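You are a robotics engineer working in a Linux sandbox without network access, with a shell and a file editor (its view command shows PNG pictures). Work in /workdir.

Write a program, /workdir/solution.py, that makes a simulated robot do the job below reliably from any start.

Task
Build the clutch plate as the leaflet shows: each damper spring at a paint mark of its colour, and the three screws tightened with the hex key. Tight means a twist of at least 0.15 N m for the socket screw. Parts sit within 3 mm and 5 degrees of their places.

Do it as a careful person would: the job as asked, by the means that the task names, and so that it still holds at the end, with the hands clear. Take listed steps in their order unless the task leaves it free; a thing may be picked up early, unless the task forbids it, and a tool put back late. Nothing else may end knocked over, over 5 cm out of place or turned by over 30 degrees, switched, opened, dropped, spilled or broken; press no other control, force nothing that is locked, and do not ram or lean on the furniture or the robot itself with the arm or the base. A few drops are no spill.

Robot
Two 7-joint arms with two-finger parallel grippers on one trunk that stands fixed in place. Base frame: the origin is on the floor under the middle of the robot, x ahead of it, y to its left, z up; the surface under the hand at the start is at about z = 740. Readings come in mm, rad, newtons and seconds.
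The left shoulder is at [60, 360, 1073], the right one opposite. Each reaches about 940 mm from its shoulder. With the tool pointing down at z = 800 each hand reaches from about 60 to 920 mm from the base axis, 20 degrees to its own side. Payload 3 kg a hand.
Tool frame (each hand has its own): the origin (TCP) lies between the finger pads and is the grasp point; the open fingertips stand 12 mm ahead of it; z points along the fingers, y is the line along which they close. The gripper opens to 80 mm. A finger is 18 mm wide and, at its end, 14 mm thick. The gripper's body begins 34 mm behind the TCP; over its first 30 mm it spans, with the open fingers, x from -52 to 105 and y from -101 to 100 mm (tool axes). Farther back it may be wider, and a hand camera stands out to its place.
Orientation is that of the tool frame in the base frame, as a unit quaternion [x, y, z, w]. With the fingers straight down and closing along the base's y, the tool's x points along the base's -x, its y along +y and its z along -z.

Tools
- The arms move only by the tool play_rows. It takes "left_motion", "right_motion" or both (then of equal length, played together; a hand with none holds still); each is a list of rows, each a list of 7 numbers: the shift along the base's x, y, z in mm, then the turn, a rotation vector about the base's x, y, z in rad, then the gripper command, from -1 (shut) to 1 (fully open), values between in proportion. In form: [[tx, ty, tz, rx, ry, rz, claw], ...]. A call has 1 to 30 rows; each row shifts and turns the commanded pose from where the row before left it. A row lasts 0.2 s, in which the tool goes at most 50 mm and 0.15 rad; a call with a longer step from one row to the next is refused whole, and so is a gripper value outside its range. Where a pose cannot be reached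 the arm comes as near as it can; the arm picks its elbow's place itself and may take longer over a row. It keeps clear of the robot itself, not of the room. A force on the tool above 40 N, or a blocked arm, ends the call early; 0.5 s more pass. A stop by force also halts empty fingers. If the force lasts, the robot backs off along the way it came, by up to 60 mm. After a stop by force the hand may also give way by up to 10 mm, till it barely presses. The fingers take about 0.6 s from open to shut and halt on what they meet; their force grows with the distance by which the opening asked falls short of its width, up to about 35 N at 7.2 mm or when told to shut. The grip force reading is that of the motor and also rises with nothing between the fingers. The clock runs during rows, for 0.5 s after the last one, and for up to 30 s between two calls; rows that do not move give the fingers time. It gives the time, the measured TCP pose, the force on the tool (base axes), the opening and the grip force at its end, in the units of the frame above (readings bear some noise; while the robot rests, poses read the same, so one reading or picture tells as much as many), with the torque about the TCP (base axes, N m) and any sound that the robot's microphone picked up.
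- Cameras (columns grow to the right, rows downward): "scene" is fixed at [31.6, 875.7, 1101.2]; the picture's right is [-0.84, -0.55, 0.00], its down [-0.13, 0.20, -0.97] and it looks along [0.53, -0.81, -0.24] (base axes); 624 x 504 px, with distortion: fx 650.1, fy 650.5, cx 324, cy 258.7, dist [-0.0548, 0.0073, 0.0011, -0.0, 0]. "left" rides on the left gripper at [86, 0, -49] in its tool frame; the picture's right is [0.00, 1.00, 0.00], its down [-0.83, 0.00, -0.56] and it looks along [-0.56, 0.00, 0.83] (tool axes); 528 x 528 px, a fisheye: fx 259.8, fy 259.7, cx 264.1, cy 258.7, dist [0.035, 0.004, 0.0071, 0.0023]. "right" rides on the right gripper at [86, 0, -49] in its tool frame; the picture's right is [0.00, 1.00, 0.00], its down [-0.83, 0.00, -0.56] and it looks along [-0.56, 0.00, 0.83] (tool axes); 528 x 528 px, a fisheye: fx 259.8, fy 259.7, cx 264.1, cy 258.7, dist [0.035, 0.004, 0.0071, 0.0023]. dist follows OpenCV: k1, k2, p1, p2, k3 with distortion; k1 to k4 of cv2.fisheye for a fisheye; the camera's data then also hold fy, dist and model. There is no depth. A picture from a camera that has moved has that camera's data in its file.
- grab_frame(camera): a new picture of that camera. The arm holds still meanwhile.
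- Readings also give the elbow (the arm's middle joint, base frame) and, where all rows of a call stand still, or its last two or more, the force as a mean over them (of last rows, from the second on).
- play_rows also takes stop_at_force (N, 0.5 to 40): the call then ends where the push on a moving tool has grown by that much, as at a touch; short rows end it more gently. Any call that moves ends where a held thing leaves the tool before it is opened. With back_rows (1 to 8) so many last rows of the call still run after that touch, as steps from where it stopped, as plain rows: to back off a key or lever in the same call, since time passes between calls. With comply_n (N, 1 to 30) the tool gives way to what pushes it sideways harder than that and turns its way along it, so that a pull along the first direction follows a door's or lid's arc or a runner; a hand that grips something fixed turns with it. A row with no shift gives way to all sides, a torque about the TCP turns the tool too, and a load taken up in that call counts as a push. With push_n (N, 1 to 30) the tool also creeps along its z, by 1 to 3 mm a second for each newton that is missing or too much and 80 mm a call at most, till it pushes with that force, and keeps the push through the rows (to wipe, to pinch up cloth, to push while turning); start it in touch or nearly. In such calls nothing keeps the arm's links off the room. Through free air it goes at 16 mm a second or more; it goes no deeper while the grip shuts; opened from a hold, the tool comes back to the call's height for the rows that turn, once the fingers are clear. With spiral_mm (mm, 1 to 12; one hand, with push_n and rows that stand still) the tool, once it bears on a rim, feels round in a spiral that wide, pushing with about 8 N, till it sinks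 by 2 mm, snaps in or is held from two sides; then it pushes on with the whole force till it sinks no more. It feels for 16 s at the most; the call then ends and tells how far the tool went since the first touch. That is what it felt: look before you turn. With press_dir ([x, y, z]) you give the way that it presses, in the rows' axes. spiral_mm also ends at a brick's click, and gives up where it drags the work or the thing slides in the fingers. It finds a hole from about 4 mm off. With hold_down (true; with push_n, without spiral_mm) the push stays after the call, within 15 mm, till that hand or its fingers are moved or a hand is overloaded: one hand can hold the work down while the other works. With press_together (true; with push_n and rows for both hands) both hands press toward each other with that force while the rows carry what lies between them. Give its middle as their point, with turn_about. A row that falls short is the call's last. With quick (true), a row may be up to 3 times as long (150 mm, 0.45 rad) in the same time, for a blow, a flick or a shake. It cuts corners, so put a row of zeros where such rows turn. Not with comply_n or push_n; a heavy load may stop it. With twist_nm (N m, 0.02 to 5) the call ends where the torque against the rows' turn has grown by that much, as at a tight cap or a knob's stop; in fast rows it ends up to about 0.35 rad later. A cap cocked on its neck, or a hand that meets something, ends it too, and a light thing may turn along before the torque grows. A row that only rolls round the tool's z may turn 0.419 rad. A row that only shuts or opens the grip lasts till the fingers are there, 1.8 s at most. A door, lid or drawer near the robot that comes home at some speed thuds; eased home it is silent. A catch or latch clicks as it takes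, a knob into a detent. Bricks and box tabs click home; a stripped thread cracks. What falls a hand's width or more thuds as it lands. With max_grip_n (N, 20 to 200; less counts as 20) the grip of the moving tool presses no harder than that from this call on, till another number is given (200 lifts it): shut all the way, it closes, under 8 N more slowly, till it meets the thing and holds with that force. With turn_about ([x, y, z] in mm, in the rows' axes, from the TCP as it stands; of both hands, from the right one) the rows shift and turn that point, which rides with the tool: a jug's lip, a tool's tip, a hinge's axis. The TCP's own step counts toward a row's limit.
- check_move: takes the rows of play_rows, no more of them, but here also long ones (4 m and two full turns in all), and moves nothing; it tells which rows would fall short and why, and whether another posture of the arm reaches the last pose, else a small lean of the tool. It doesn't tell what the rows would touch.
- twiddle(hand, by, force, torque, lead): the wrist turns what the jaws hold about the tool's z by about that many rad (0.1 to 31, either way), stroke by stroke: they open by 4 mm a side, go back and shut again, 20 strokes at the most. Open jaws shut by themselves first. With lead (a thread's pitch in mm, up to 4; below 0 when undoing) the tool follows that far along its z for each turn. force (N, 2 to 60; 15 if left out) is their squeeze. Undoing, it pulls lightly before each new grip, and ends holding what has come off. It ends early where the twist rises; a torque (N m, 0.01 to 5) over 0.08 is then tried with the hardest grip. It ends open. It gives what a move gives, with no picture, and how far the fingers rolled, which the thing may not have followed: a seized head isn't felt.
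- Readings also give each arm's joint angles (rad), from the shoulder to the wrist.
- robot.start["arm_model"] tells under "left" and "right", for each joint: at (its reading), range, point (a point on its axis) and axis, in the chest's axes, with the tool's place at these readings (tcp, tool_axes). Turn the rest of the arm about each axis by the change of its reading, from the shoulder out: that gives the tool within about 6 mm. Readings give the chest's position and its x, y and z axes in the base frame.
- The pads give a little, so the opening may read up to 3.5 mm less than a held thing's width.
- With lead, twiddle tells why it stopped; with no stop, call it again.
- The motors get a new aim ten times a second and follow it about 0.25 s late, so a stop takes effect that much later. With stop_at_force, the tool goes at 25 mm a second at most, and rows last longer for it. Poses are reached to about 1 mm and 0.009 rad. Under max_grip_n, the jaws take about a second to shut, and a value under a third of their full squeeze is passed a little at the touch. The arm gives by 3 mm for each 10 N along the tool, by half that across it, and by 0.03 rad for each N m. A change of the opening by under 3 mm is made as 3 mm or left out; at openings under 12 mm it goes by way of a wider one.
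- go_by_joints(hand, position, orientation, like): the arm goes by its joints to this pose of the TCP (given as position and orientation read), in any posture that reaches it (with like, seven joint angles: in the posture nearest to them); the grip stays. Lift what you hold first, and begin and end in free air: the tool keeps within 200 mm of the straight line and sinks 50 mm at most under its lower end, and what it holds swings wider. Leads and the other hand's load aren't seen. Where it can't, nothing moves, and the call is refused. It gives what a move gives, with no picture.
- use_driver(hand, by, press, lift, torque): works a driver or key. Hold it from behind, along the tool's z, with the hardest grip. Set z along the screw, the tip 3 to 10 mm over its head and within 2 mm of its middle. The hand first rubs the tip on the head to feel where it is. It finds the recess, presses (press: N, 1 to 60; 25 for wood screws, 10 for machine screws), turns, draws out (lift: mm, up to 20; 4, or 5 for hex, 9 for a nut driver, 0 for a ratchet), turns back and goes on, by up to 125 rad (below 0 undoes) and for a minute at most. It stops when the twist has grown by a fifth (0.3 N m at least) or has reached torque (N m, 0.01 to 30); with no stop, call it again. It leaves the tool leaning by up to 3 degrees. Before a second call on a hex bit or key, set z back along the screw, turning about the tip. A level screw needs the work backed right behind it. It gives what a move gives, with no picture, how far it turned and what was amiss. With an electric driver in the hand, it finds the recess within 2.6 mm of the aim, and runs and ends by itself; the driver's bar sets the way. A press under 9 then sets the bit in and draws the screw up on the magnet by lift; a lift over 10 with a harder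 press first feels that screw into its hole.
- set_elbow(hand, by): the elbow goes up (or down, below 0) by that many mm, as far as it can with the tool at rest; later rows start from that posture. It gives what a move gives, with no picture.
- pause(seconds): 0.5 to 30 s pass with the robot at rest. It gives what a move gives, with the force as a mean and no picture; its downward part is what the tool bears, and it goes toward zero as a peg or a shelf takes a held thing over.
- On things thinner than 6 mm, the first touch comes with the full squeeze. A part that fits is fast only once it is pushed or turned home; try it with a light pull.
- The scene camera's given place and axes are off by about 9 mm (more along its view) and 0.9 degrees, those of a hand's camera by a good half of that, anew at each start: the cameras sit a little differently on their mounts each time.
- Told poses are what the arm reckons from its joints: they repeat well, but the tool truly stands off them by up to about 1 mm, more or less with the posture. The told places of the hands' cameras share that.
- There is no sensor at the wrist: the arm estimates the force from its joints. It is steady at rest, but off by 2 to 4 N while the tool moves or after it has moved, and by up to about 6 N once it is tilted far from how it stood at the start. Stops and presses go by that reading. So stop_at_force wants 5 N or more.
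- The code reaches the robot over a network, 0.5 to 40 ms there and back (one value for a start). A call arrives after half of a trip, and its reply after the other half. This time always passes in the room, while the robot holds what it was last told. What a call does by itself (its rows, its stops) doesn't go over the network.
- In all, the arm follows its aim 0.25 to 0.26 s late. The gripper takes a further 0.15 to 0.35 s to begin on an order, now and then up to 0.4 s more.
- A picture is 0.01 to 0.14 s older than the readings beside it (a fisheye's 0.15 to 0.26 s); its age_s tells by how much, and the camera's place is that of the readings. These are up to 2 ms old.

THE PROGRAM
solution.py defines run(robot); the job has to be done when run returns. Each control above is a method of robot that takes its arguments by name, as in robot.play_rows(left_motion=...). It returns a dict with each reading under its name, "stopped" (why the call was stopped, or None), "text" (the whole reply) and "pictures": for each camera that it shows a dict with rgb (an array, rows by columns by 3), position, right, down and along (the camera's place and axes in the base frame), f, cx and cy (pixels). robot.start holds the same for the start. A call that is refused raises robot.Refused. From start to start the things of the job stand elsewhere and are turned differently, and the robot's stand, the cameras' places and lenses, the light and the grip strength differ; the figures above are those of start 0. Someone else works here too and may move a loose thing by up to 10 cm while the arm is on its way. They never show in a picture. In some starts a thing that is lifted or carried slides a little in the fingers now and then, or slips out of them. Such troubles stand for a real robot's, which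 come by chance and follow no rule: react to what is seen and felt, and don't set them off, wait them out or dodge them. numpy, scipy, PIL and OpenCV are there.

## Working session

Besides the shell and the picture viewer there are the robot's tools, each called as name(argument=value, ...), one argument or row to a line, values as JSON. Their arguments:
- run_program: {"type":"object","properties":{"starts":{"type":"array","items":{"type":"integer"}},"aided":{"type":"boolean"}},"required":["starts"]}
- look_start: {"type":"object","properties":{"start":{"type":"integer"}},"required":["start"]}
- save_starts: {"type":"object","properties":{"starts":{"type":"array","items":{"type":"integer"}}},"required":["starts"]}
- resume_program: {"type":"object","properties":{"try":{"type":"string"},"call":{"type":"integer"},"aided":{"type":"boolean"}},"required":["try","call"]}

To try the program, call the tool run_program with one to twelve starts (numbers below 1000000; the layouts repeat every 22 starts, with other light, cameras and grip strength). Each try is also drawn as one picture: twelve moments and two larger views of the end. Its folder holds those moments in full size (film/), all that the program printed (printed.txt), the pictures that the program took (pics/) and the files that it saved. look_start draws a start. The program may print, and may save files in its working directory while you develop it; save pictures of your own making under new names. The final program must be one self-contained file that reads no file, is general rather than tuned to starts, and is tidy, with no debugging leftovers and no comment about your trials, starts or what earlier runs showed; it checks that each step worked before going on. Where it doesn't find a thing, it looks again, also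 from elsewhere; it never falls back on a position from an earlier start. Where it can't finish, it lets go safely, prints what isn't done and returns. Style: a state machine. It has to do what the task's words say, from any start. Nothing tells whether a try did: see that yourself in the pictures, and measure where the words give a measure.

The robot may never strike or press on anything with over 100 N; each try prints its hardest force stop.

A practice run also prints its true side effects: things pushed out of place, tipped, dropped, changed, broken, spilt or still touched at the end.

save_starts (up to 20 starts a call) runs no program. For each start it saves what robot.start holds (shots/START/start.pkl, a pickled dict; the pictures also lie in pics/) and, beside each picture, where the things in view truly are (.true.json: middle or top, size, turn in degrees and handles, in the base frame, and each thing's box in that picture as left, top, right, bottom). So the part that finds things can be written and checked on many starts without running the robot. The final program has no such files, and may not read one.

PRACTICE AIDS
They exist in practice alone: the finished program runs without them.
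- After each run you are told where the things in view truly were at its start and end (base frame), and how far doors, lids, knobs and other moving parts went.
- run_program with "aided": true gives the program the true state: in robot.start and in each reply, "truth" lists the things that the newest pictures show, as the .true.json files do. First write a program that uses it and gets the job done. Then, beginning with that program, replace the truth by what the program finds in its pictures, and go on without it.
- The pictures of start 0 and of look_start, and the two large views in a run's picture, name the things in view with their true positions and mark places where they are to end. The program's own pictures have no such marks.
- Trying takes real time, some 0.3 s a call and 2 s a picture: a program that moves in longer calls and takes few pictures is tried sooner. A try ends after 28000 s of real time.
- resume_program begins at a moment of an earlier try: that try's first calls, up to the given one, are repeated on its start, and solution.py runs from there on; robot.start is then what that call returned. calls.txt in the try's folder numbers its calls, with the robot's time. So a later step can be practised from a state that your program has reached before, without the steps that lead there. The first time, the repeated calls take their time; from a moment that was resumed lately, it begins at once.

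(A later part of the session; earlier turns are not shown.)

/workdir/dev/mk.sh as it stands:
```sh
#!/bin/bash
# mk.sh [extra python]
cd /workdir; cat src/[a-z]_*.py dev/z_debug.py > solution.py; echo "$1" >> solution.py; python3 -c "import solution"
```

```bash
cd /workdir && cat src/h_job.py; ls runs
```

```text
# ---------------------------------------------------------------- the job

LOOKOUTS = {'left': [(-50, 310), (60, 400), (-120, 420), (-20, 0), (-120, 150), (-70, -200)],
            'right': [(-70, -240), (60, -340), (-120, -380), (-20, 0), (-120, -100), (-70, 200)]}
SEARCH = [0 * X, *0.8 * heading(round_the_clock(4) + np.pi / 2), *1.5 * heading(round_the_clock(8))]
FINGER_TURNS = 4.3 * 2 * np.pi
TWIST = 0.4
SIDEWAYS = (0, 1, 1, 0, 0, 0)


def measure(room, part, views):
    """The pose of a part from several views; the first of them gave its rough place."""
    if part.kind is SCREW:
        return measure_screw(room, part, views)
    shape, eye = part.kind.shape, views[0].eye
    pose, share = fit(views, shape, part.pose, shape.play)
    if share < shape.sure:
        turns = [frame(turn=rotation_of(part.pose)) @ lean for lean in (frame(), *shape.leans)]
        starts = [along_sight(frame(place_of(part.pose)) @ turn, eye, resting(part.kind, 0 * Z, turn, level)[2, 3])
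                  for level in room.surfaces(part) for turn in turns]
        rough = sorted((fit(views, shape, start, shape.play, (6, 3)) for start in starts), key=lambda item: -item[1])
        fine = [fit(views, shape, start, shape.play) for start, _ in rough[:4]]
        pose, share = max([(pose, share), *fine], key=lambda item: item[1])
    return confirm(Part(part.kind, pose), shape, views)


def measure_screw(room, part, views):
    for hole in room.holes():
        if apart(hole, part.pose) < 9:
            pose, share = fit(views, SCREW_HEAD, hole, SIDEWAYS, (3, 2))
            if share > SCREW_HEAD.sure:
                return confirm(Part(SCREW, pose), SCREW_HEAD, views)
    rough = sweep(views, SCREW.shape, place_of(part.pose), room.surfaces(part))
    pose, share = fit(views, SCREW.shape, rough, SCREW.shape.play, (3, 2, 2))
    if share < 0.42:
        raise Missed('what was sighted is no screw')
    return confirm(Part(SCREW, pose), SCREW.shape, views)


def confirm(part, shape, views):
    """The part at its pose of rest, if the last view still shows it there."""
    pose = fit(views, shape, shape.steadied(part.pose), [1, 1, 1, 0, 0, 0], (3, 2))[0]
    if fit(views[-1:], shape, pose, [0.3, 0.3, 0.3, 0, 0, 0], (3,))[1] < 0.25:
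        raise Missed(f'the {part.kind.name} is not where it was seen')
    return Part(part.kind, pose)


class Job:
    """The state machine. Each state is a method that returns the next one."""

    def __init__(self, robot):
        self.robot, self.room = robot, None
        self.arms = {side: Arm(robot, side) for side in ('left', 'right')}
        self.arm, self.parked = None, set()
        self.todo, self.untightened = [], []
        self.step = None  # the step whose seat the part in hand goes to
        self.target, self.views = None, []  # the grasp that is planned, and the views that it rests on
        self.setbacks, self.failed_grasps, self.lost_at = 0, [], None

    def use(self, side):
        """Work with this arm, the other being out of the way."""
        for other in self.arms.keys() - self.parked - {side}:
            self.arms[other].park()
        self.arm, self.parked = self.arms[side], self.arms.keys() - {side}
        if self.arm.disc is not None:
            self.room.disc = self.arm.disc
        return self.arm

    # ---- getting ready

    def find_disc(self):
        left = self.arms['left']
        views = [View(picture, told_pose(picture)) for picture in map(self.robot.start['pictures'].get, self.arms)]
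        for place in ((520, 200, 1080), (680, 150, 1080), None):
            found = [item for view in views for item in spot(view, WINDOWS, (600, 0, DISC_LEVEL), 260, 3)]
            score, pose = max(found, key=lambda item: item[0], default=(0, None))
            if score > 0.55:
                break
            if place is None:
                raise Trouble('the clutch disc is not in sight')
            left.glide(hand_pose(place))
            views = [left.look()]
        self.room = Room(frame(place_of(pose), wrapped(rotation_of(pose)[2], np.pi / 3) * Z))
        for arm in self.arms.values():
            arm.room = self.room
        return self.calibrate

    def calibrate(self):
        """Learn where each camera truly sits, and read the paint marks."""
        for side in ('left', 'right'):
            if self.arms[side].disc is not None:
                continue
            arm, views, tools = self.use(side), [], []
            for yaw, slant, aside in ((-1.2, 0.2, 0), (0, 0.35, 0.4), (0, 0.35, -0.4), (1.2, 0.2, 0)):
                views.append(arm.look_at(place_of(self.room.disc), 180 + 15 * self.setbacks, yaw, 2, slant, aside))
                tools.append(arm.pose)
            arm.mount, disc = calibrate(views, tools, arm.mount, self.room.disc)
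            bare_steel = np.vstack([radius * heading(round_the_clock(60)) for radius in (32, 72)])
            arm.gain = 100 / np.median([view.colours_at(carry(disc, bare_steel)) for view in views], (0, 1))
            marks = np.median([view.colours_at(carry(disc, MARK_RADIUS * heading(SIXTHS))) for view in views], 0)
            colours = [RED_SPRING if hue(c, RED) > hue(c, YELLOW) else YELLOW_SPRING for c in marks * arm.gain]
            if colours.count(RED_SPRING) != 3:
                raise Trouble('the paint marks cannot be read')
            arm.disc = self.room.disc = disc
            self.room.built = [Part(KEY, disc @ KEY_IN_STAND)]
            self.todo = leaflet(colours)
        return self.next_step

    def next_step(self):
        self.setbacks, self.failed_grasps = 0, []
        if self.todo and self.todo[0].kind is KEY:
            self.room.loose += [part for part in self.room.built if part.kind is KEY]
            self.room.built = [part for part in self.room.built if part.kind is not KEY]
        return self.find if self.todo else self.finish

    # ---- planning

    def grasp(self, part):
        """The easiest grasp of a part that also lets the hand do the next thing with it."""
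        kind, best = part.kind, NO_CHOICE
        maps = self.room.maps([other for other in self.room.loose if apart(other.pose, part.pose) > 9])
        groups = [[Choice(hold.cost, part.pose @ kind.alike @ hold.pose, hold, part)] for hold in kind.holds]
        stood_up = part.pose[2, 0] > 0.99 and part.pose[2, 3] > DISC_LEVEL
        if kind is SCREW and not stood_up:
            groups.append([Choice(hold.cost + 6, part.pose @ hold.pose, hold, part) for hold in pinches(part.pose)])
        for group in groups:
            options = [option._replace(cost=option.cost + self.reluctance(option.pose)) for option in group]
            choice = self.arm.choose(options, hand_points(group[0].hold.opening), maps, min(best.cost, 50))
            if choice is not NO_CHOICE:
                load = Part(kind, inverse(choice.hold.pose), choice.hold)
                cost = choice.cost + self.release(load, best.cost - choice.cost, not stood_up).cost
                best = min(best, choice._replace(cost=cost + (self.effort(load) if kind is KEY else 0)), key=cost_of)
        return best

    def reluctance(self, poses):
        """A cost for turning the hand far, for a low slant, and for a grasp that has failed before."""
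        failures = sum((apart(poses, other) < 4) & (turn_between(poses, other) < 0.2) for other in self.failed_grasps)
        return 0.1 * turn_between(poses, self.arm.goal) + 100 * (slant_of(poses) > 0.9) + 4 * failures

    def release(self, load, limit=np.inf, may_rest=True):
        """The easiest pose from which a load can be let go: on its seat, or a screw also where it can be taken better."""
        kind, best = load.kind, NO_CHOICE
        if load.hold.give < 3:
            steps = [step for step in self.todo if step.kind is SCREW] if kind is SCREW else self.todo[:1]
            options = []
            for step in steps:
                poses = self.arm.disc @ step.pose @ kind.alike @ inverse(load.pose)
                options += [Choice(extra / 4 + 100 * (slant_of(poses) > 0.45), shifted(poses, (kind.drop + extra) * Z), part=step)
                            for extra in (0, 2, 6)]
            best = self.arm.choose(options, hand_points(round(load.hold.width + 4)), [(self.room.heights(1), 0)], 50)
        if kind is SCREW and may_rest:
            for rests in (stands(), beds(SCREW))[load.hold.give > 3:]:
                if min(cost for cost, _ in rests) < min(best.cost, limit):
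                    best = min(best, self.put_down(load, rests), key=cost_of)
        return best

    def put_down(self, load, rests):
        """The easiest pose in which a load can be put down in one of these ways."""
        options = [Choice(cost, shifted(self.arm.disc @ rest, 3 * Z) @ load.kind.alike @ inverse(load.pose))
                   for cost, rest in rests]
        return self.arm.choose(options, hand_with(load, load.hold.opening), self.room.maps(self.room.loose, (20, 6)))

    def over_screw(self, screw, load):
        """The hand's pose with the key's tip on a screw's head."""
        return frame(place_of(screw) + (10 + KEY_LENGTH) * Z) @ inverse(load.pose)

    def effort(self, load):
        """A cost for the strokes that the key, so held, needs at the screws."""
        heights = self.room.heights(4)
        angles = [self.arm.stroke(self.over_screw(screw, load), heights)[1] for screw in self.untightened]
        return sum(4 / angle if angle > 1.3 else 50 for angle in angles)

    def take_aim(self, part):
        self.target = self.grasp(part)
        if self.target is NO_CHOICE:
            raise Missed(f'the {part.kind.name} cannot be grasped there')
        return self.target

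    # ---- finding and taking a part

    def note_parts(self, view, centre, half):
        """Bring the room's loose parts up to date within a square."""
        room, wanted = self.room, [step.kind for step in self.todo]
        kinds = {kind.name: kind for kind in wanted if kind is wanted[0] or kind.side == self.arm.side and kind is not KEY}
        room.loose = [part for part in room.loose
                      if part.kind.name not in kinds or np.abs(place_of(part.pose) - centre)[:2].max() > half]
        for kind in kinds.values():
            middle = np.r_[centre[:2], centre[2] + kind.rest]
            sighted = dark_spots(view, middle, half) if kind is SCREW else spot(view, kind.shape, middle, half)
            parts = [room.settled(Part(kind, pose), view.eye) for _, pose in sighted]
            room.loose += [part for part in parts if self.is_new(part)][:wanted.count(kind) + 2 * (kind is SCREW)]

    def is_new(self, part):
        """Whether what was sighted lies on the table and is none of the things known."""
        x, y, _ = carry(inverse(self.room.disc), place_of(part.pose))
        known = [(other, 20 if part.kind is not SCREW else 12) for other in self.room.built if other.kind is part.kind]
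        if part.kind is SCREW:
            known += [(other, length(other.kind.shape.hull).max() + 6) for other in self.room.loose if other.kind is not SCREW]
        return TABLE_EDGE + 4 < x < 175 and all(apart(other.pose, part.pose) > radius for other, radius in known)

    def survey(self, centre):
        y = carry(inverse(self.room.disc), centre)[1]
        arm = self.use(self.arm.side if abs(y) < 160 else 'left' if y > 0 else 'right')
        self.note_parts(arm.look_at(centre, 300), centre, 210)

    def find(self):
        """Look for the next part, farther and farther afield, till one is found that a hand can take."""
        kind, tried = self.todo[0].kind, []
        lookouts = [self.lost_at, *[self.room.at(place, 0) for place in LOOKOUTS[kind.side]]]
        self.lost_at = None
        for centre in lookouts:
            if centre is not None:
                with suppress(Missed):
                    self.survey(self.room.ground(centre))
            for side in sorted(self.arms, key=lambda side: side != kind.side):
                parts = [part for part in self.room.loose if part.kind is kind
                         and not any(side == other and apart(pose, part.pose) < 10 for other, pose in tried)]
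                if parts:
                    self.use(side)
                for grasp, part in sorted(zip(map(self.grasp, parts), parts), key=lambda item: item[0].cost):
                    tried.append((side, part.pose))
                    with suppress(Missed):
                        self.inspect(part, grasp)
                        return self.pick
        raise Trouble(f'no {kind.name} is within reach')

    def inspect(self, part, grasp):
        """Look at a part from close by and plan its grasp."""
        arm, room, (kind, pose, _) = self.arm, self.room, part
        yaw = 0 if grasp is NO_CHOICE or kind is SCREW else bearing(-grasp.pose[:3, 0])
        self.views = [arm.look_at(place_of(pose), 150, yaw)]
        self.note_parts(self.views[0], place_of(pose) - kind.rest * Z, 50)
        near = [part for part in room.loose if part.kind is kind and apart(part.pose, pose) < 22]
        if not near:
            raise Missed(f'the {kind.name} is not where it was seen')
        part = min(near, key=lambda part: apart(part.pose, pose))
        if kind is SCREW or grasp is NO_CHOICE or self.setbacks:
            self.views += [arm.look_at(place_of(part.pose), 100, yaw, 0.6, 0.5, aside) for aside in (0.7, -0.7)]
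            part = measure(room, part, self.views)
        else:
            part = Part(kind, fit(self.views, kind.shape, part.pose, [4, 4, 0, 0, 0, 10])[0])
        self.take_aim(part)

    def pick(self):
        arm, grasp = self.arm, self.target
        arm.grip(grasp.hold.opening)
        arm.travel(shifted(grasp.pose, 32 * Z))
        self.close_on(self.take_aim(measure(self.room, grasp.part, [*self.views, arm.look()])))
        arm.lift(45 if arm.load.kind is KEY else 30)
        self.check_load(arm.look())
        return self.tighten if arm.load.kind is KEY and self.untightened else self.place

    def close_on(self, grasp):
        arm, (kind, pose, _), hold = self.arm, grasp.part, grasp.hold
        arm.grip(hold.opening)
        if turn_between(grasp.pose, arm.goal) > 0.5:
            arm.travel(shifted(grasp.pose, 32 * Z))
        arm.glide(shifted(grasp.pose, 22 * Z))
        self.failed_grasps.append(grasp.pose)
        if arm.feel(grasp.pose, 9, 5) > 2.5:
            raise Trouble(f'the fingers met something on their way to the {kind.name}')
        arm.grip(0)
        if abs(arm.width - hold.width) > hold.give:
            arm.grip(hold.opening)
            raise Trouble(f'the jaws did not close rightly on the {kind.name}')
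        self.failed_grasps.pop()
        held = inverse(arm.pose) @ grasp.pose @ inverse(hold.pose)
        held[1, 3] = inverse(hold.pose)[1, 3]
        if isinstance(kind.shape, Rod):
            held[:3, :3] = hold.pose[:3, :3].T
        arm.load = Part(kind, held, hold)
        self.room.loose = [part for part in self.room.loose if apart(part.pose, pose) > 9]

    def check_load(self, view):
        """See that the part is still in the jaws, and follow it if it has slid."""
        arm, kind = self.arm, self.arm.load.kind
        if abs(arm.width - arm.load.hold.width) > arm.load.hold.give:
            raise Trouble(f'the {kind.name} is no longer rightly in the jaws')
        pose, share = fit([view], kind.shape, arm.pose @ arm.load.pose, [2, 2, 2, 3, 3, 3])

    # ---- putting a part in

    def place(self):
        arm, kind = self.arm, self.arm.load.kind
        release = self.release(arm.load)
        if release.pose is None:
            raise Trouble(f'the {kind.name} cannot be put in as it is held')
        if release.part is None:
            self.set_down(release.pose)
            return self.find
        self.step = release.part
        arm.travel(shifted(release.pose, kind.entry * Z))
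        view = arm.look()
        self.check_load(view)
        disc, _ = fit([view], MARKS, arm.disc, [1, 1, 0, 0, 0, 0], (3, 2))
        height = kind.entry
        for offset in SEARCH:
            aim = shifted(release.pose @ frame(offset), place_of(disc) - place_of(arm.disc))
            arm.glide(shifted(aim, height * Z))
            left = arm.feel(shifted(aim, -0.5 * Z))
            if left < 2.5:
                break
            height = left + 3
            arm.lift(4)
        else:
            raise Trouble(f'the {kind.name} does not go in')
        self.let_go(6)
        return self.run_down if kind is SCREW else self.check

    def let_go(self, play):
        arm = self.arm
        arm.grip(arm.width + play)
        arm.load = None
        arm.lift(30)

    def set_down(self, pose):
        """Put the load down on a free place."""
        arm, load = self.arm, self.arm.load
        self.setbacks += 0.5
        arm.travel(shifted(pose, 12 * Z))
        self.check_load(arm.look())
        arm.feel(shifted(pose, -7 * Z), 6, 2)
        self.room.loose.insert(0, Part(load.kind, arm.pose @ load.pose))
        self.let_go(12)

    def check(self):
        arm, (kind, seat, _) = self.arm, self.step
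        seat = arm.disc @ seat
        if kind.pat:
            opening, top = kind.pat
            pose = frame(place_of(seat) + (top + 12) * Z, rotation_of(arm.goal))
            arm.grip(opening)
            arm.glide(shifted(pose, 12 * Z))
            arm.feel(shifted(pose, -6 * Z), 10)
            arm.lift(25)
        view = arm.look_at(place_of(seat), 130, bearing(-arm.goal[:3, 0]))
        disc, _ = fit([view], MARKS, arm.disc, [1, 1, 0, 0, 0, 1], (3, 2))
        pose, share = fit([view], STEEL_ON_STEEL.get(kind.name, kind.shape), disc @ self.step.pose, [1, 1, 2, 2, 2, 2])
        return self.tick_off(seat)

    def tick_off(self, pose):
        self.room.built.append(Part(self.step.kind, pose))
        self.todo = [step for step in self.todo if step is not self.step]
        return self.next_step

    # ---- the screws

    def run_down(self):
        """Start the screw with the fingers and run it most of the way down."""
        arm = self.arm
        screw = self.sight_screw(self.arm.disc @ self.step.pose)
        start, angle = arm.stroke(hand_pose(place_of(screw) + 15 * Z), self.room.heights(4))
        if angle < 1:
            raise Trouble('the hand cannot turn the screw there')
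        count = int(np.ceil(FINGER_TURNS / angle))
        angle = FINGER_TURNS / count
        arm.grip(20)
        arm.travel(shifted(start, 20 * Z))
        arm.feel(start, 9, 5)
        for index in range(count):
            if index:
                arm.grip(20)
                arm.turn(-angle, step=0.4)
            arm.grip(0)
            if abs(arm.width - 12.2) > 2 or not arm.turn(angle, LEAD, 0.4):
                arm.grip(20)
                raise Trouble('the screw does not turn in the fingers')
        fast = arm.feel(shifted(arm.goal, 6 * Z), 7, 1) > 2.5
        if not fast:
            arm.feel(shifted(arm.goal, -6 * Z), 6, 1)
        arm.grip(20)
        arm.lift(30)
        if not fast:
            raise Trouble('the thread has not taken the screw')
        screw = self.sight_screw(shifted(screw, -LEAD * FINGER_TURNS / (2 * np.pi) * Z))
        self.untightened.append(screw)
        return self.tick_off(screw)

    def sight_screw(self, screw):
        """See that a screw stands in its post, and just where."""
        pose, share = fit([self.arm.look()], SCREW_HEAD, screw, SIDEWAYS, (3, 2))
        if share < 0.4 or apart(pose, screw) > 2.5:
            self.lost_at = place_of(screw)
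            raise Trouble('the screw does not stand in its post')
        return pose

    def follow_key(self, view):
        """See how the key sits in the jaws."""
        arm = self.arm
        shaft, _ = fit([view], Key.shaft, arm.pose @ arm.load.pose @ UPRIGHT, [0, 0, 0, 0, 3, 3], (10, 6, 3, 2))
        arm.load = arm.load._replace(pose=inverse(arm.pose) @ shaft @ inverse(UPRIGHT))

    def tighten(self):
        arm, screw = self.arm, self.untightened[0]
        self.follow_key(arm.look())
        start, angle = arm.stroke(self.over_screw(screw, arm.load), self.room.heights(4))
        arm.travel(shifted(start, 8 * Z))
        view = arm.look()
        self.follow_key(view)
        fit([view], SCREW.shape, screw, [0, 1, 1, 0, 0, 0], (3, 2))
        return None

    # ---- trouble and the end

    def recover(self):
        """Free the hand, put down what it may still hold, and take up the step again."""
        arm = self.arm
        if any(other.disc is None for other in self.arms.values()):
            return self.calibrate if self.room else self.give_up
        arm.wait(1)
        if arm.load and arm.width < 3:
            self.lost_at = np.r_[place_of(arm.pose)[:2], BOARD_LEVEL]
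            arm.load = None
        arm.slide(shifted(arm.goal, 30 * Z), 10)
        if arm.load:
            arm.load = arm.load._replace(hold=arm.load.hold._replace(width=arm.width))
            pose = self.put_down(arm.load, beds(arm.load.kind)).pose
            if pose is None:
                return self.give_up
            self.set_down(pose)
        return self.find

    def give_up(self):
        print('Not done:', ', '.join(step.kind.name for step in self.todo))

    def finish(self):
        self.arm.park()


def run(robot):
    job = Job(robot)
    state = job.find_disc
    while state:
        try:
            state = state()
        except (Trouble, robot.Refused):
            job.setbacks += 1
            state = job.recover if job.setbacks < 7 else job.give_up
003_start1
004_start0
005_start0
006_start0
007_start0
008_start0
009_start0
010_start0
011_start1
011_start10
011_start11
011_start13
011_start14
011_start19
011_start2
011_start5
011_start6
011_start7
011_start8
011_start9
012_start0
012_start1
012_start14
012_start16
012_start19
012_start2
012_start21
012_start7
013_start0
014_start0
014_start11
014_start13
014_start14
014_start2
014_start4
014_start5
014_start7
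015_start23
015_start25
015_start26
015_start27
015_start28
015_start29
015_start30
015_start33
015_start36
015_start39
015_start40
015_start41
```

```bash
cd /workdir && dev/mk.sh && nproc && cat dev/sm.py && cat dev/ed.py
```

```text
2
import sys,re
for run in sys.argv[2:]:
    L=open(f'/workdir/runs/{run}/log.txt').read().split('\n'); print('==',run); cur=None
    for l in L:
        m=re.search(r'STATE (\w+) (.*) \d+$',l)
        if m:
            st,kind=m.groups()
            if st=='place':
                if cur and sys.argv[1] in cur: print(re.sub(' +',' ',cur).replace('[ ','['))
                cur=f'{l[:4]} {kind[:6]}'
        elif cur and st=='place' and 'feel' in l: cur+=' '+re.search(r'off (\[.*?\])',l).group(1)
        elif cur and st=='place' and 'look' in l: cur+=' w'+l.split(' w ')[1][:4]
        elif cur and st=='place' and 'fit MARKS' in l: cur+=' M'+re.search(r' d (\[.*?\])',l).group(1)[:10]
        elif cur and st=='check' and 'fit' in l and 'MARKS' not in l: cur+=' => '+re.search(r'q=\S+',l).group(0)+l.split(' d ')[1]
    if cur and sys.argv[1] in cur: print(re.sub(' +',' ',cur).replace('[ ','['))
def sub(path, old, new):
    path='/workdir/src/'+path
    s=open(path).read(); assert s.count(old)==1,(path,old[:50],s.count(old)); open(path,'w').write(s.replace(old,new))
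def between(path, a, b, new):
    path='/workdir/src/'+path
    s=open(path).read(); assert s.count(a)==1,(path,a,s.count(a)); i=s.index(a); j=s.index(b,i+1) if b else len(s); open(path,'w').write(s[:i]+new+s[j:])
```

run_program(
  starts=[45,47,49,52,58,63],
  aided=true,
)

```text
start 45: the program ran to its end; ended at 968 s after 739 calls; force stops 0; side effects: none; picture: runs/016_start45/film.png
truly, at the start (base frame, mm): splined hub middle [515.0, 295.0, 768.0], turned 149.0 degrees; damper cover middle [507.0, -338.0, 759.0], turned -90.0 degrees; friction washer middle [373.0, -270.0, 761.0], turned -90.0 degrees; friction washer middle [373.0, -420.0, 761.0], turned -90.0 degrees; blue preload ring middle [373.0, -345.0, 761.0], turned -90.0 degrees; red damper spring middle [364.0, 219.0, 762.0], turned -13.0 degrees; yellow damper spring middle [313.0, 293.0, 762.0], turned 134.0 degrees; red damper spring middle [383.0, 187.0, 762.0], turned -90.0 degrees; yellow damper spring middle [321.0, 187.0, 762.0], turned -90.0 degrees; red damper spring middle [500.0, 150.0, 762.0], turned -157.0 degrees; yellow damper spring middle [321.0, 119.0, 762.0], turned -90.0 degrees; socket screw middle [305.0, -260.0, 763.0], turned -90.0 degrees; socket screw middle [252.0, -313.0, 746.0], turned -57.0 degrees; socket screw middle [305.0, -356.0, 763.0], turned -90.0 degrees; lined clutch disc middle [447.0, -80.0, 788.0], turned -90.0 degrees; clutch plate leaflet middle [745.0, -94.0, 873.0], turned -86.0 degrees
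truly, at the end (base frame, mm): splined hub middle [447.0, -80.0, 797.0], turned 30.0 degrees; damper cover middle [447.0, -79.0, 799.0], turned 30.0 degrees; red damper spring middle [402.0, -54.0, 784.0], turned 60.0 degrees; yellow damper spring middle [492.0, -106.0, 784.0], turned 60.0 degrees; red damper spring middle [447.0, -132.0, 784.0], turned -180.0 degrees; yellow damper spring middle [402.0, -106.0, 784.0], turned -60.0 degrees; red damper spring middle [492.0, -54.0, 784.0], turned 120.0 degrees; yellow damper spring middle [447.0, -28.0, 784.0], turned 0.0 degrees; socket screw middle [305.0, -260.0, 763.0], turned -90.0 degrees; socket screw middle [252.0, -313.0, 746.0], turned -57.0 degrees; socket screw middle [305.0, -356.0, 763.0], turned -90.0 degrees; long hex key middle [303.0, -430.0, 810.0], turned -90.0 degrees; clutch job board middle [435.0, -80.0, 761.0], turned -90.0 degrees; lined clutch disc middle [447.0, -80.0, 788.0], turned -90.0 degrees
Not done: screw, screw, screw, hex key
t=968 real=2508 ['288:the friction washer cannot be grasped there', '347:the right arm did not get to its place', '410:the right arm did not get to its place', '435:the right arm did not get to its place', '503:the cover does not go in', '534:the right arm met something on its way']

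start 47: the program ran to its end; ended at 1262 s after 992 calls; force stops 0; side effects: clutch key is still touched; picture: runs/016_start47/film.png
truly, at the start (base frame, mm): splined hub middle [604.0, 408.0, 768.0], turned -142.0 degrees; damper cover middle [557.0, -188.0, 759.0], turned -90.0 degrees; friction washer middle [423.0, -120.0, 761.0], turned -90.0 degrees; friction washer middle [423.0, -270.0, 761.0], turned -90.0 degrees; blue preload ring middle [423.0, -195.0, 761.0], turned -90.0 degrees; red damper spring middle [412.0, 440.0, 762.0], turned -12.0 degrees; yellow damper spring middle [312.0, 511.0, 750.0], turned 34.0 degrees; red damper spring middle [433.0, 337.0, 762.0], turned -90.0 degrees; yellow damper spring middle [371.0, 337.0, 762.0], turned -90.0 degrees; red damper spring middle [433.0, 269.0, 762.0], turned -90.0 degrees; yellow damper spring middle [371.0, 269.0, 762.0], turned -90.0 degrees; socket screw middle [355.0, -110.0, 763.0], turned -90.0 degrees; socket screw middle [311.0, -134.0, 750.0], turned 176.0 degrees; socket screw middle [317.0, -195.0, 747.0], turned -84.0 degrees; clutch plate leaflet middle [795.0, 53.0, 873.0], turned -93.0 degrees; lined clutch disc middle [497.0, 70.0, 788.0], turned -90.0 degrees
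truly, at the end (base frame, mm): splined hub middle [497.0, 70.0, 797.0], turned 150.0 degrees; damper cover middle [497.0, 70.0, 799.0], turned -90.0 degrees; red damper spring middle [497.0, 18.0, 784.0], turned 180.0 degrees; yellow damper spring middle [542.0, 44.0, 784.0], turned 60.0 degrees; red damper spring middle [452.0, 96.0, 784.0], turned 60.0 degrees; yellow damper spring middle [452.0, 44.0, 784.0], turned -60.0 degrees; red damper spring middle [542.0, 96.0, 784.0], turned -60.0 degrees; yellow damper spring middle [497.0, 122.0, 784.0], turned -180.0 degrees; socket screw middle [532.0, 9.0, 795.0], turned -49.0 degrees; socket screw middle [427.0, 70.0, 795.0], turned 126.0 degrees; socket screw middle [532.0, 130.0, 795.0], turned -41.0 degrees; long hex key middle [533.0, 9.0, 871.0], turned 170.0 degrees; lined clutch disc middle [497.0, 70.0, 788.0], turned -90.0 degrees; clutch job board middle [485.0, 70.0, 761.0], turned -90.0 degrees; clutch plate leaflet middle [795.0, 53.0, 873.0], turned -93.0 degrees
t=1262 real=3750 ['616:the screw does not go in', '792:the screw does not go in']

start 49: the program ran to its end; ended at 1415 s after 1029 calls; force stops 0; side effects: clutch key is still touched; picture: runs/016_start49/film.png
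truly, at the start (base frame, mm): splined hub middle [607.0, 332.0, 768.0], turned -90.0 degrees; damper cover middle [663.0, -269.0, 759.0], turned 47.0 degrees; friction washer middle [473.0, -120.0, 761.0], turned -90.0 degrees; friction washer middle [473.0, -270.0, 761.0], turned -90.0 degrees; blue preload ring middle [473.0, -195.0, 761.0], turned -90.0 degrees; red damper spring middle [541.0, 445.0, 762.0], turned -149.0 degrees; yellow damper spring middle [463.0, 514.0, 750.0], turned -10.0 degrees; red damper spring middle [483.0, 337.0, 762.0], turned -90.0 degrees; yellow damper spring middle [439.0, 369.0, 762.0], turned 8.0 degrees; red damper spring middle [483.0, 269.0, 762.0], turned -90.0 degrees; yellow damper spring middle [421.0, 269.0, 762.0], turned -90.0 degrees; socket screw middle [365.0, -47.0, 749.0], turned -180.0 degrees; socket screw middle [361.0, -137.0, 746.0], turned 157.0 degrees; socket screw middle [424.0, -210.0, 758.0], turned -9.0 degrees; long hex key middle [403.0, -280.0, 810.0], turned -90.0 degrees; lined clutch disc middle [547.0, 70.0, 788.0], turned -90.0 degrees
truly, at the end (base frame, mm): splined hub middle [547.0, 70.0, 797.0], turned -90.0 degrees; damper cover middle [546.0, 70.0, 799.0], turned 30.0 degrees; friction washer middle [547.0, 70.0, 788.0], turned 176.0 degrees; blue preload ring middle [547.0, 70.0, 791.0], turned -119.0 degrees; red damper spring middle [547.0, 18.0, 784.0], turned -180.0 degrees; yellow damper spring middle [547.0, 121.0, 784.0], turned 0.0 degrees; red damper spring middle [502.0, 96.0, 784.0], turned -120.0 degrees; yellow damper spring middle [502.0, 43.0, 784.0], turned -60.0 degrees; red damper spring middle [592.0, 96.0, 784.0], turned -60.0 degrees; yellow damper spring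 middle [592.0, 44.0, 784.0], turned 60.0 degrees; socket screw middle [477.0, 70.0, 795.0], turned 72.0 degrees; socket screw middle [582.0, 9.0, 795.0], turned 118.0 degrees; socket screw middle [582.0, 130.0, 795.0], turned 9.0 degrees; long hex key middle [583.0, 9.0, 870.0], turned -180.0 degrees; lined clutch disc middle [547.0, 70.0, 788.0], turned -90.0 degrees; clutch job board middle [535.0, 70.0, 761.0], turned -90.0 degrees
t=1415 real=4019 ['521:what was sighted is no screw', '535:what was sighted is no screw', '549:what was sighted is no screw', '563:what was sighted is no screw', '669:what was sighted is no screw', '700:the screw does not stand in its post']

start 52: the program ran to its end; ended at 962 s after 709 calls; force stops 0; side effects: clutch key is still touched; picture: runs/016_start52/film.png
truly, at the start (base frame, mm): splined hub middle [557.0, 282.0, 768.0], turned -90.0 degrees; damper cover middle [582.0, -335.0, 759.0], turned 75.0 degrees; friction washer middle [423.0, -170.0, 761.0], turned -90.0 degrees; friction washer middle [423.0, -320.0, 761.0], turned -90.0 degrees; blue preload ring middle [423.0, -245.0, 761.0], turned -90.0 degrees; red damper spring middle [502.0, 412.0, 762.0], turned -171.0 degrees; yellow damper spring middle [372.0, 400.0, 762.0], turned -121.0 degrees; red damper spring middle [401.0, 337.0, 762.0], turned 29.0 degrees; yellow damper spring middle [333.0, 335.0, 762.0], turned -105.0 degrees; red damper spring middle [431.0, 248.0, 762.0], turned 96.0 degrees; yellow damper spring middle [328.0, 266.0, 762.0], turned -97.0 degrees; socket screw middle [320.0, -79.0, 750.0], turned -117.0 degrees; socket screw middle [355.0, -208.0, 763.0], turned -90.0 degrees; socket screw middle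 [355.0, -256.0, 763.0], turned -90.0 degrees; long hex key middle [353.0, -330.0, 810.0], turned -90.0 degrees; lined clutch disc middle [497.0, 20.0, 788.0], turned -90.0 degrees
truly, at the end (base frame, mm): splined hub middle [497.0, 20.0, 797.0], turned 150.0 degrees; damper cover middle [498.0, 21.0, 799.0], turned -90.0 degrees; blue preload ring middle [497.0, 20.0, 791.0], turned -117.0 degrees; red damper spring middle [542.0, 46.0, 784.0], turned -60.0 degrees; yellow damper spring middle [497.0, 72.0, 784.0], turned 180.0 degrees; red damper spring middle [498.0, -32.0, 784.0], turned 0.0 degrees; yellow damper spring middle [542.0, -5.0, 784.0], turned -120.0 degrees; red damper spring middle [452.0, 46.0, 784.0], turned 60.0 degrees; yellow damper spring middle [452.0, -6.0, 784.0], turned -60.0 degrees; socket screw middle [427.0, 20.0, 795.0], turned -153.0 degrees; socket screw middle [532.0, 81.0, 795.0], turned 139.0 degrees; socket screw middle [532.0, -41.0, 795.0], turned 145.0 degrees; long hex key middle [532.0, 81.0, 871.0], turned 20.0 degrees; lined clutch disc middle [497.0, 20.0, 788.0], turned -90.0 degrees; clutch job board middle [485.0, 20.0, 761.0], turned -90.0 degrees; clutch plate leaflet middle [797.0, 1.0, 873.0], turned -87.0 degrees
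t=962 real=2878 ['296:no friction washer is within reach', '612:what was sighted is no screw']

start 58: the program ran to its end; ended at 273 s after 224 calls; force stops 0; side effects: none; picture: runs/016_start58/film.png
truly, at the start (base frame, mm): splined hub middle [607.0, 232.0, 768.0], turned -90.0 degrees; damper cover middle [621.0, -354.0, 759.0], turned -167.0 degrees; friction washer middle [473.0, -220.0, 761.0], turned -90.0 degrees; friction washer middle [473.0, -370.0, 761.0], turned -90.0 degrees; blue preload ring middle [473.0, -295.0, 761.0], turned -90.0 degrees; red damper spring middle [466.0, 354.0, 762.0], turned 154.0 degrees; yellow damper spring middle [412.0, 366.0, 762.0], turned 22.0 degrees; red damper spring middle [444.0, 264.0, 762.0], turned 173.0 degrees; yellow damper spring middle [385.0, 215.0, 762.0], turned 172.0 degrees; red damper spring middle [483.0, 169.0, 762.0], turned -90.0 degrees; yellow damper spring middle [421.0, 169.0, 762.0], turned -90.0 degrees; socket screw middle [405.0, -210.0, 763.0], turned -90.0 degrees; socket screw middle [405.0, -258.0, 763.0], turned -90.0 degrees; socket screw middle [368.0, -321.0, 750.0], turned -163.0 degrees; lined clutch disc middle [547.0, -30.0, 788.0], turned -90.0 degrees; clutch job board middle [535.0, -30.0, 761.0], turned -90.0 degrees
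truly, at the end (base frame, mm): splined hub middle [621.0, 156.0, 768.0], turned -88.0 degrees; damper cover middle [621.0, -354.0, 759.0], turned -167.0 degrees; friction washer middle [547.0, -29.0, 779.0], turned 29.0 degrees; friction washer middle [473.0, -370.0, 761.0], turned -90.0 degrees; blue preload ring middle [473.0, -295.0, 761.0], turned -90.0 degrees; red damper spring middle [466.0, 354.0, 762.0], turned 154.0 degrees; yellow damper spring middle [412.0, 366.0, 762.0], turned 22.0 degrees; red damper spring middle [444.0, 264.0, 762.0], turned 173.0 degrees; yellow damper spring middle [385.0, 215.0, 762.0], turned 172.0 degrees; red damper spring middle [483.0, 169.0, 762.0], turned -90.0 degrees; yellow damper spring middle [421.0, 169.0, 762.0], turned -90.0 degrees; socket screw middle [405.0, -210.0, 763.0], turned -90.0 degrees; socket screw middle [405.0, -258.0, 763.0], turned -90.0 degrees; socket screw middle [368.0, -321.0, 750.0], turned -162.0 degrees; lined clutch disc middle [547.0, -30.0, 788.0], turned -90.0 degrees; clutch job board middle [535.0, -30.0, 761.0], turned -90.0 degrees
Not done: hub, red spring, red spring, red spring, yellow spring, yellow spring, yellow spring, friction washer, preload ring, cover, screw, screw, screw, hex key
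t=273 real=861 ['72:the hub is not where it was seen', '99:the left arm did not get to its place', '124:the left arm did not get to its place', '149:the left arm did not get to its place', '174:the left arm did not get to its place', '199:the left arm did not get to its place']

start 63: the program ran to its end; ended at 865 s after 707 calls; force stops 0; side effects: none; picture: runs/016_start63/film.png
truly, at the start (base frame, mm): splined hub middle [643.0, 363.0, 768.0], turned 130.0 degrees; damper cover middle [622.0, -327.0, 759.0], turned -172.0 degrees; friction washer middle [473.0, -170.0, 761.0], turned -90.0 degrees; friction washer middle [473.0, -320.0, 761.0], turned -90.0 degrees; blue preload ring middle [473.0, -245.0, 761.0], turned -90.0 degrees; red damper spring middle [469.0, 433.0, 757.0], turned 86.0 degrees; yellow damper spring middle [377.0, 435.0, 750.0], turned 27.0 degrees; red damper spring middle [493.0, 321.0, 762.0], turned -172.0 degrees; yellow damper spring middle [378.0, 324.0, 762.0], turned 95.0 degrees; red damper spring middle [483.0, 219.0, 762.0], turned -90.0 degrees; yellow damper spring middle [385.0, 261.0, 762.0], turned 89.0 degrees; socket screw middle [405.0, -160.0, 763.0], turned -90.0 degrees; socket screw middle [367.0, -207.0, 750.0], turned 161.0 degrees; socket screw middle [405.0, -256.0, 763.0], turned -90.0 degrees; clutch plate leaflet middle [860.0, -17.0, 873.0], turned -86.0 degrees; lined clutch disc middle [547.0, 20.0, 788.0], turned -90.0 degrees
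truly, at the end (base frame, mm): splined hub middle [547.0, 20.0, 797.0], turned 30.0 degrees; damper cover middle [622.0, -327.0, 759.0], turned -172.0 degrees; friction washer middle [557.0, -61.0, 789.0], turned 112.0 degrees; blue preload ring middle [473.0, -245.0, 761.0], turned -90.0 degrees; red damper spring middle [502.0, 46.0, 784.0], turned 60.0 degrees; yellow damper spring middle [547.0, 72.0, 784.0], turned 0.0 degrees; red damper spring middle [547.0, -32.0, 784.0], turned -180.0 degrees; yellow damper spring middle [593.0, -6.0, 784.0], turned -120.0 degrees; red damper spring middle [593.0, 46.0, 784.0], turned 120.0 degrees; yellow damper spring middle [502.0, -6.0, 784.0], turned -60.0 degrees; socket screw middle [405.0, -160.0, 763.0], turned -90.0 degrees; socket screw middle [367.0, -207.0, 750.0], turned 161.0 degrees; socket screw middle [405.0, -256.0, 763.0], turned -90.0 degrees; lined clutch disc middle [547.0, 20.0, 788.0], turned -90.0 degrees; long hex key middle [403.0, -330.0, 810.0], turned -90.0 degrees; clutch job board middle [535.0, 20.0, 761.0], turned -90.0 degrees
Not done: friction washer, preload ring, cover, screw, screw, screw, hex key
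t=865 real=2276 ['122:the hub does not go in', '183:the jaws did not close rightly on the red spring', '227:the red spring cannot be grasped there', '253:the left arm met something on its way', '428:the right arm met something on its way', '477:no friction washer is within reach']
```

```bash
cd /workdir; for s in 45 47 49 52 58 63; do echo == $s; grep -n "TROUBLE\|MISSED\|REFUSED" runs/016_start$s/log.txt | cut -c1-140; done
```

```text
== 45
391: 288  329.2   MISSED the friction washer cannot be grasped there
392: 288  329.2 TROUBLE the friction washer cannot be grasped there
471: 347  428.1 TROUBLE the right arm did not get to its place
557: 410  523.8 TROUBLE the right arm did not get to its place
599: 435  554.5 TROUBLE the right arm did not get to its place
670: 503  624.5 TROUBLE the cover does not go in
714: 534  659.9 TROUBLE the right arm met something on its way
780: 587  730.7   MISSED the screw cannot be grasped there
784: 591  738.1   MISSED the screw is not where it was seen
788: 594  740.6   MISSED the screw is not where it was seen
793: 601  749.2 REFUSED go_by_joints it found no way there; nothing moved
794: 601  749.2 TROUBLE it found no way there; nothing moved
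808: 616  774.2   MISSED the screw cannot be grasped there
813: 624  786.1 REFUSED go_by_joints it found no way there; nothing moved
814: 624  786.1 TROUBLE it found no way there; nothing moved
828: 639  810.7   MISSED the screw cannot be grasped there
833: 647  822.7 REFUSED go_by_joints it found no way there; nothing moved
834: 647  822.7 TROUBLE it found no way there; nothing moved
848: 662  848.1   MISSED the screw cannot be grasped there
853: 670  859.6 REFUSED go_by_joints it found no way there; nothing moved
854: 670  859.6 TROUBLE it found no way there; nothing moved
868: 685  883.8   MISSED the screw cannot be grasped there
873: 693  896.2 REFUSED go_by_joints it found no way there; nothing moved
874: 693  896.2 TROUBLE it found no way there; nothing moved
888: 708  920.7   MISSED the screw cannot be grasped there
893: 716  932.7 REFUSED go_by_joints it found no way there; nothing moved
894: 716  932.7 TROUBLE it found no way there; nothing moved
908: 731  956.5   MISSED the screw cannot be grasped there
913: 739  968.2 REFUSED go_by_joints it found no way there; nothing moved
914: 739  968.2 TROUBLE it found no way there; nothing moved
== 47
724: 616  744.5 TROUBLE the screw does not go in
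773: 669  827.9   MISSED what was sighted is no screw
814: 713  882.5   MISSED what was sighted is no screw
823: 722  891.1   MISSED what was sighted is no screw
827: 725  894.7   MISSED the screw is not where it was seen
831: 728  896.8   MISSED the screw is not where it was seen
888: 792  966.1 TROUBLE the screw does not go in
906: 816  999.7   MISSED what was sighted is no screw
== 49
641: 521  664.2   MISSED what was sighted is no screw
642: 521  664.2 TROUBLE what was sighted is no screw
661: 535  685.8   MISSED what was sighted is no screw
662: 535  685.8 TROUBLE what was sighted is no screw
681: 549  705.5   MISSED what was sighted is no screw
682: 549  705.5 TROUBLE what was sighted is no screw
701: 563  725.9   MISSED what was sighted is no screw
702: 563  725.9 TROUBLE what was sighted is no screw
820: 669  884.9   MISSED what was sighted is no screw
821: 669  884.9 TROUBLE what was sighted is no screw
858: 700  917.8 TROUBLE the screw does not stand in its post
990: 818 1120.4 REFUSED go_by_joints it found no way there; nothing moved
991: 818 1120.4 TROUBLE it found no way there; nothing moved
1008: 838 1145.3   MISSED what was sighted is no screw
1034: 861 1188.6 REFUSED go_by_joints it found no way there; nothing moved
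1035: 861 1188.6 TROUBLE it found no way there; nothing moved
1052: 884 1218.1   MISSED what was sighted is no screw
1101: 933 1282.8   MISSED what was sighted is no screw
1102: 933 1282.8 TROUBLE what was sighted is no screw
1121: 947 1298.3   MISSED what was sighted is no screw
1122: 947 1298.3 TROUBLE what was sighted is no screw
== 52
376: 272  310.6   MISSED the friction washer cannot be grasped there
382: 276  318.0   MISSED the friction washer cannot be grasped there
418: 296  346.8 TROUBLE no friction washer is within reach
721: 565  739.7   MISSED the screw is not where it was seen
770: 612  818.7   MISSED what was sighted is no screw
771: 612  818.7 TROUBLE what was sighted is no screw
782: 625  832.2   MISSED what was sighted is no screw
== 58
113:  72   85.9   MISSED the hub is not where it was seen
114:  72   85.9 TROUBLE the hub is not where it was seen
122:  77   92.6   MISSED the hub is not where it was seen
164:  99  121.0 TROUBLE the left arm did not get to its place
208: 124  149.8 TROUBLE the left arm did not get to its place
252: 149  181.3 TROUBLE the left arm did not get to its place
296: 174  211.9 TROUBLE the left arm did not get to its place
340: 199  241.6 TROUBLE the left arm did not get to its place
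384: 224  272.7 TROUBLE the left arm did not get to its place
== 63
150: 122  143.1 TROUBLE the hub does not go in
228: 183  215.7 TROUBLE the jaws did not close rightly on the red spring
296: 227  264.3   MISSED the red spring cannot be grasped there
297: 227  264.3 TROUBLE the red spring cannot be grasped there
335: 253  307.0 TROUBLE the left arm met something on its way
572: 428  511.7 TROUBLE the right arm met something on its way
598: 444  526.7   MISSED the friction washer cannot be grasped there
614: 457  546.7   MISSED the friction washer cannot be grasped there
650: 477  577.7 TROUBLE no friction washer is within reach
695: 503  608.1   MISSED the friction washer cannot be grasped there
711: 516  627.3   MISSED the friction washer cannot be grasped there
718: 523  637.3 TROUBLE no friction washer is within reach
763: 549  668.7   MISSED the friction washer cannot be grasped there
779: 562  686.4   MISSED the friction washer cannot be grasped there
786: 569  696.1 TROUBLE no friction washer is within reach
831: 595  723.4   MISSED the friction washer cannot be grasped there
847: 608  741.1   MISSED the friction washer cannot be grasped there
854: 615  751.0 TROUBLE no friction washer is within reach
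899: 641  781.7   MISSED the friction washer cannot be grasped there
915: 654  797.7   MISSED the friction washer cannot be grasped there
922: 661  807.3 TROUBLE no friction washer is within reach
967: 687  835.4   MISSED the friction washer cannot be grasped there
983: 700  854.5   MISSED the friction washer cannot be grasped there
990: 707  865.1 TROUBLE no friction washer is within reach
```

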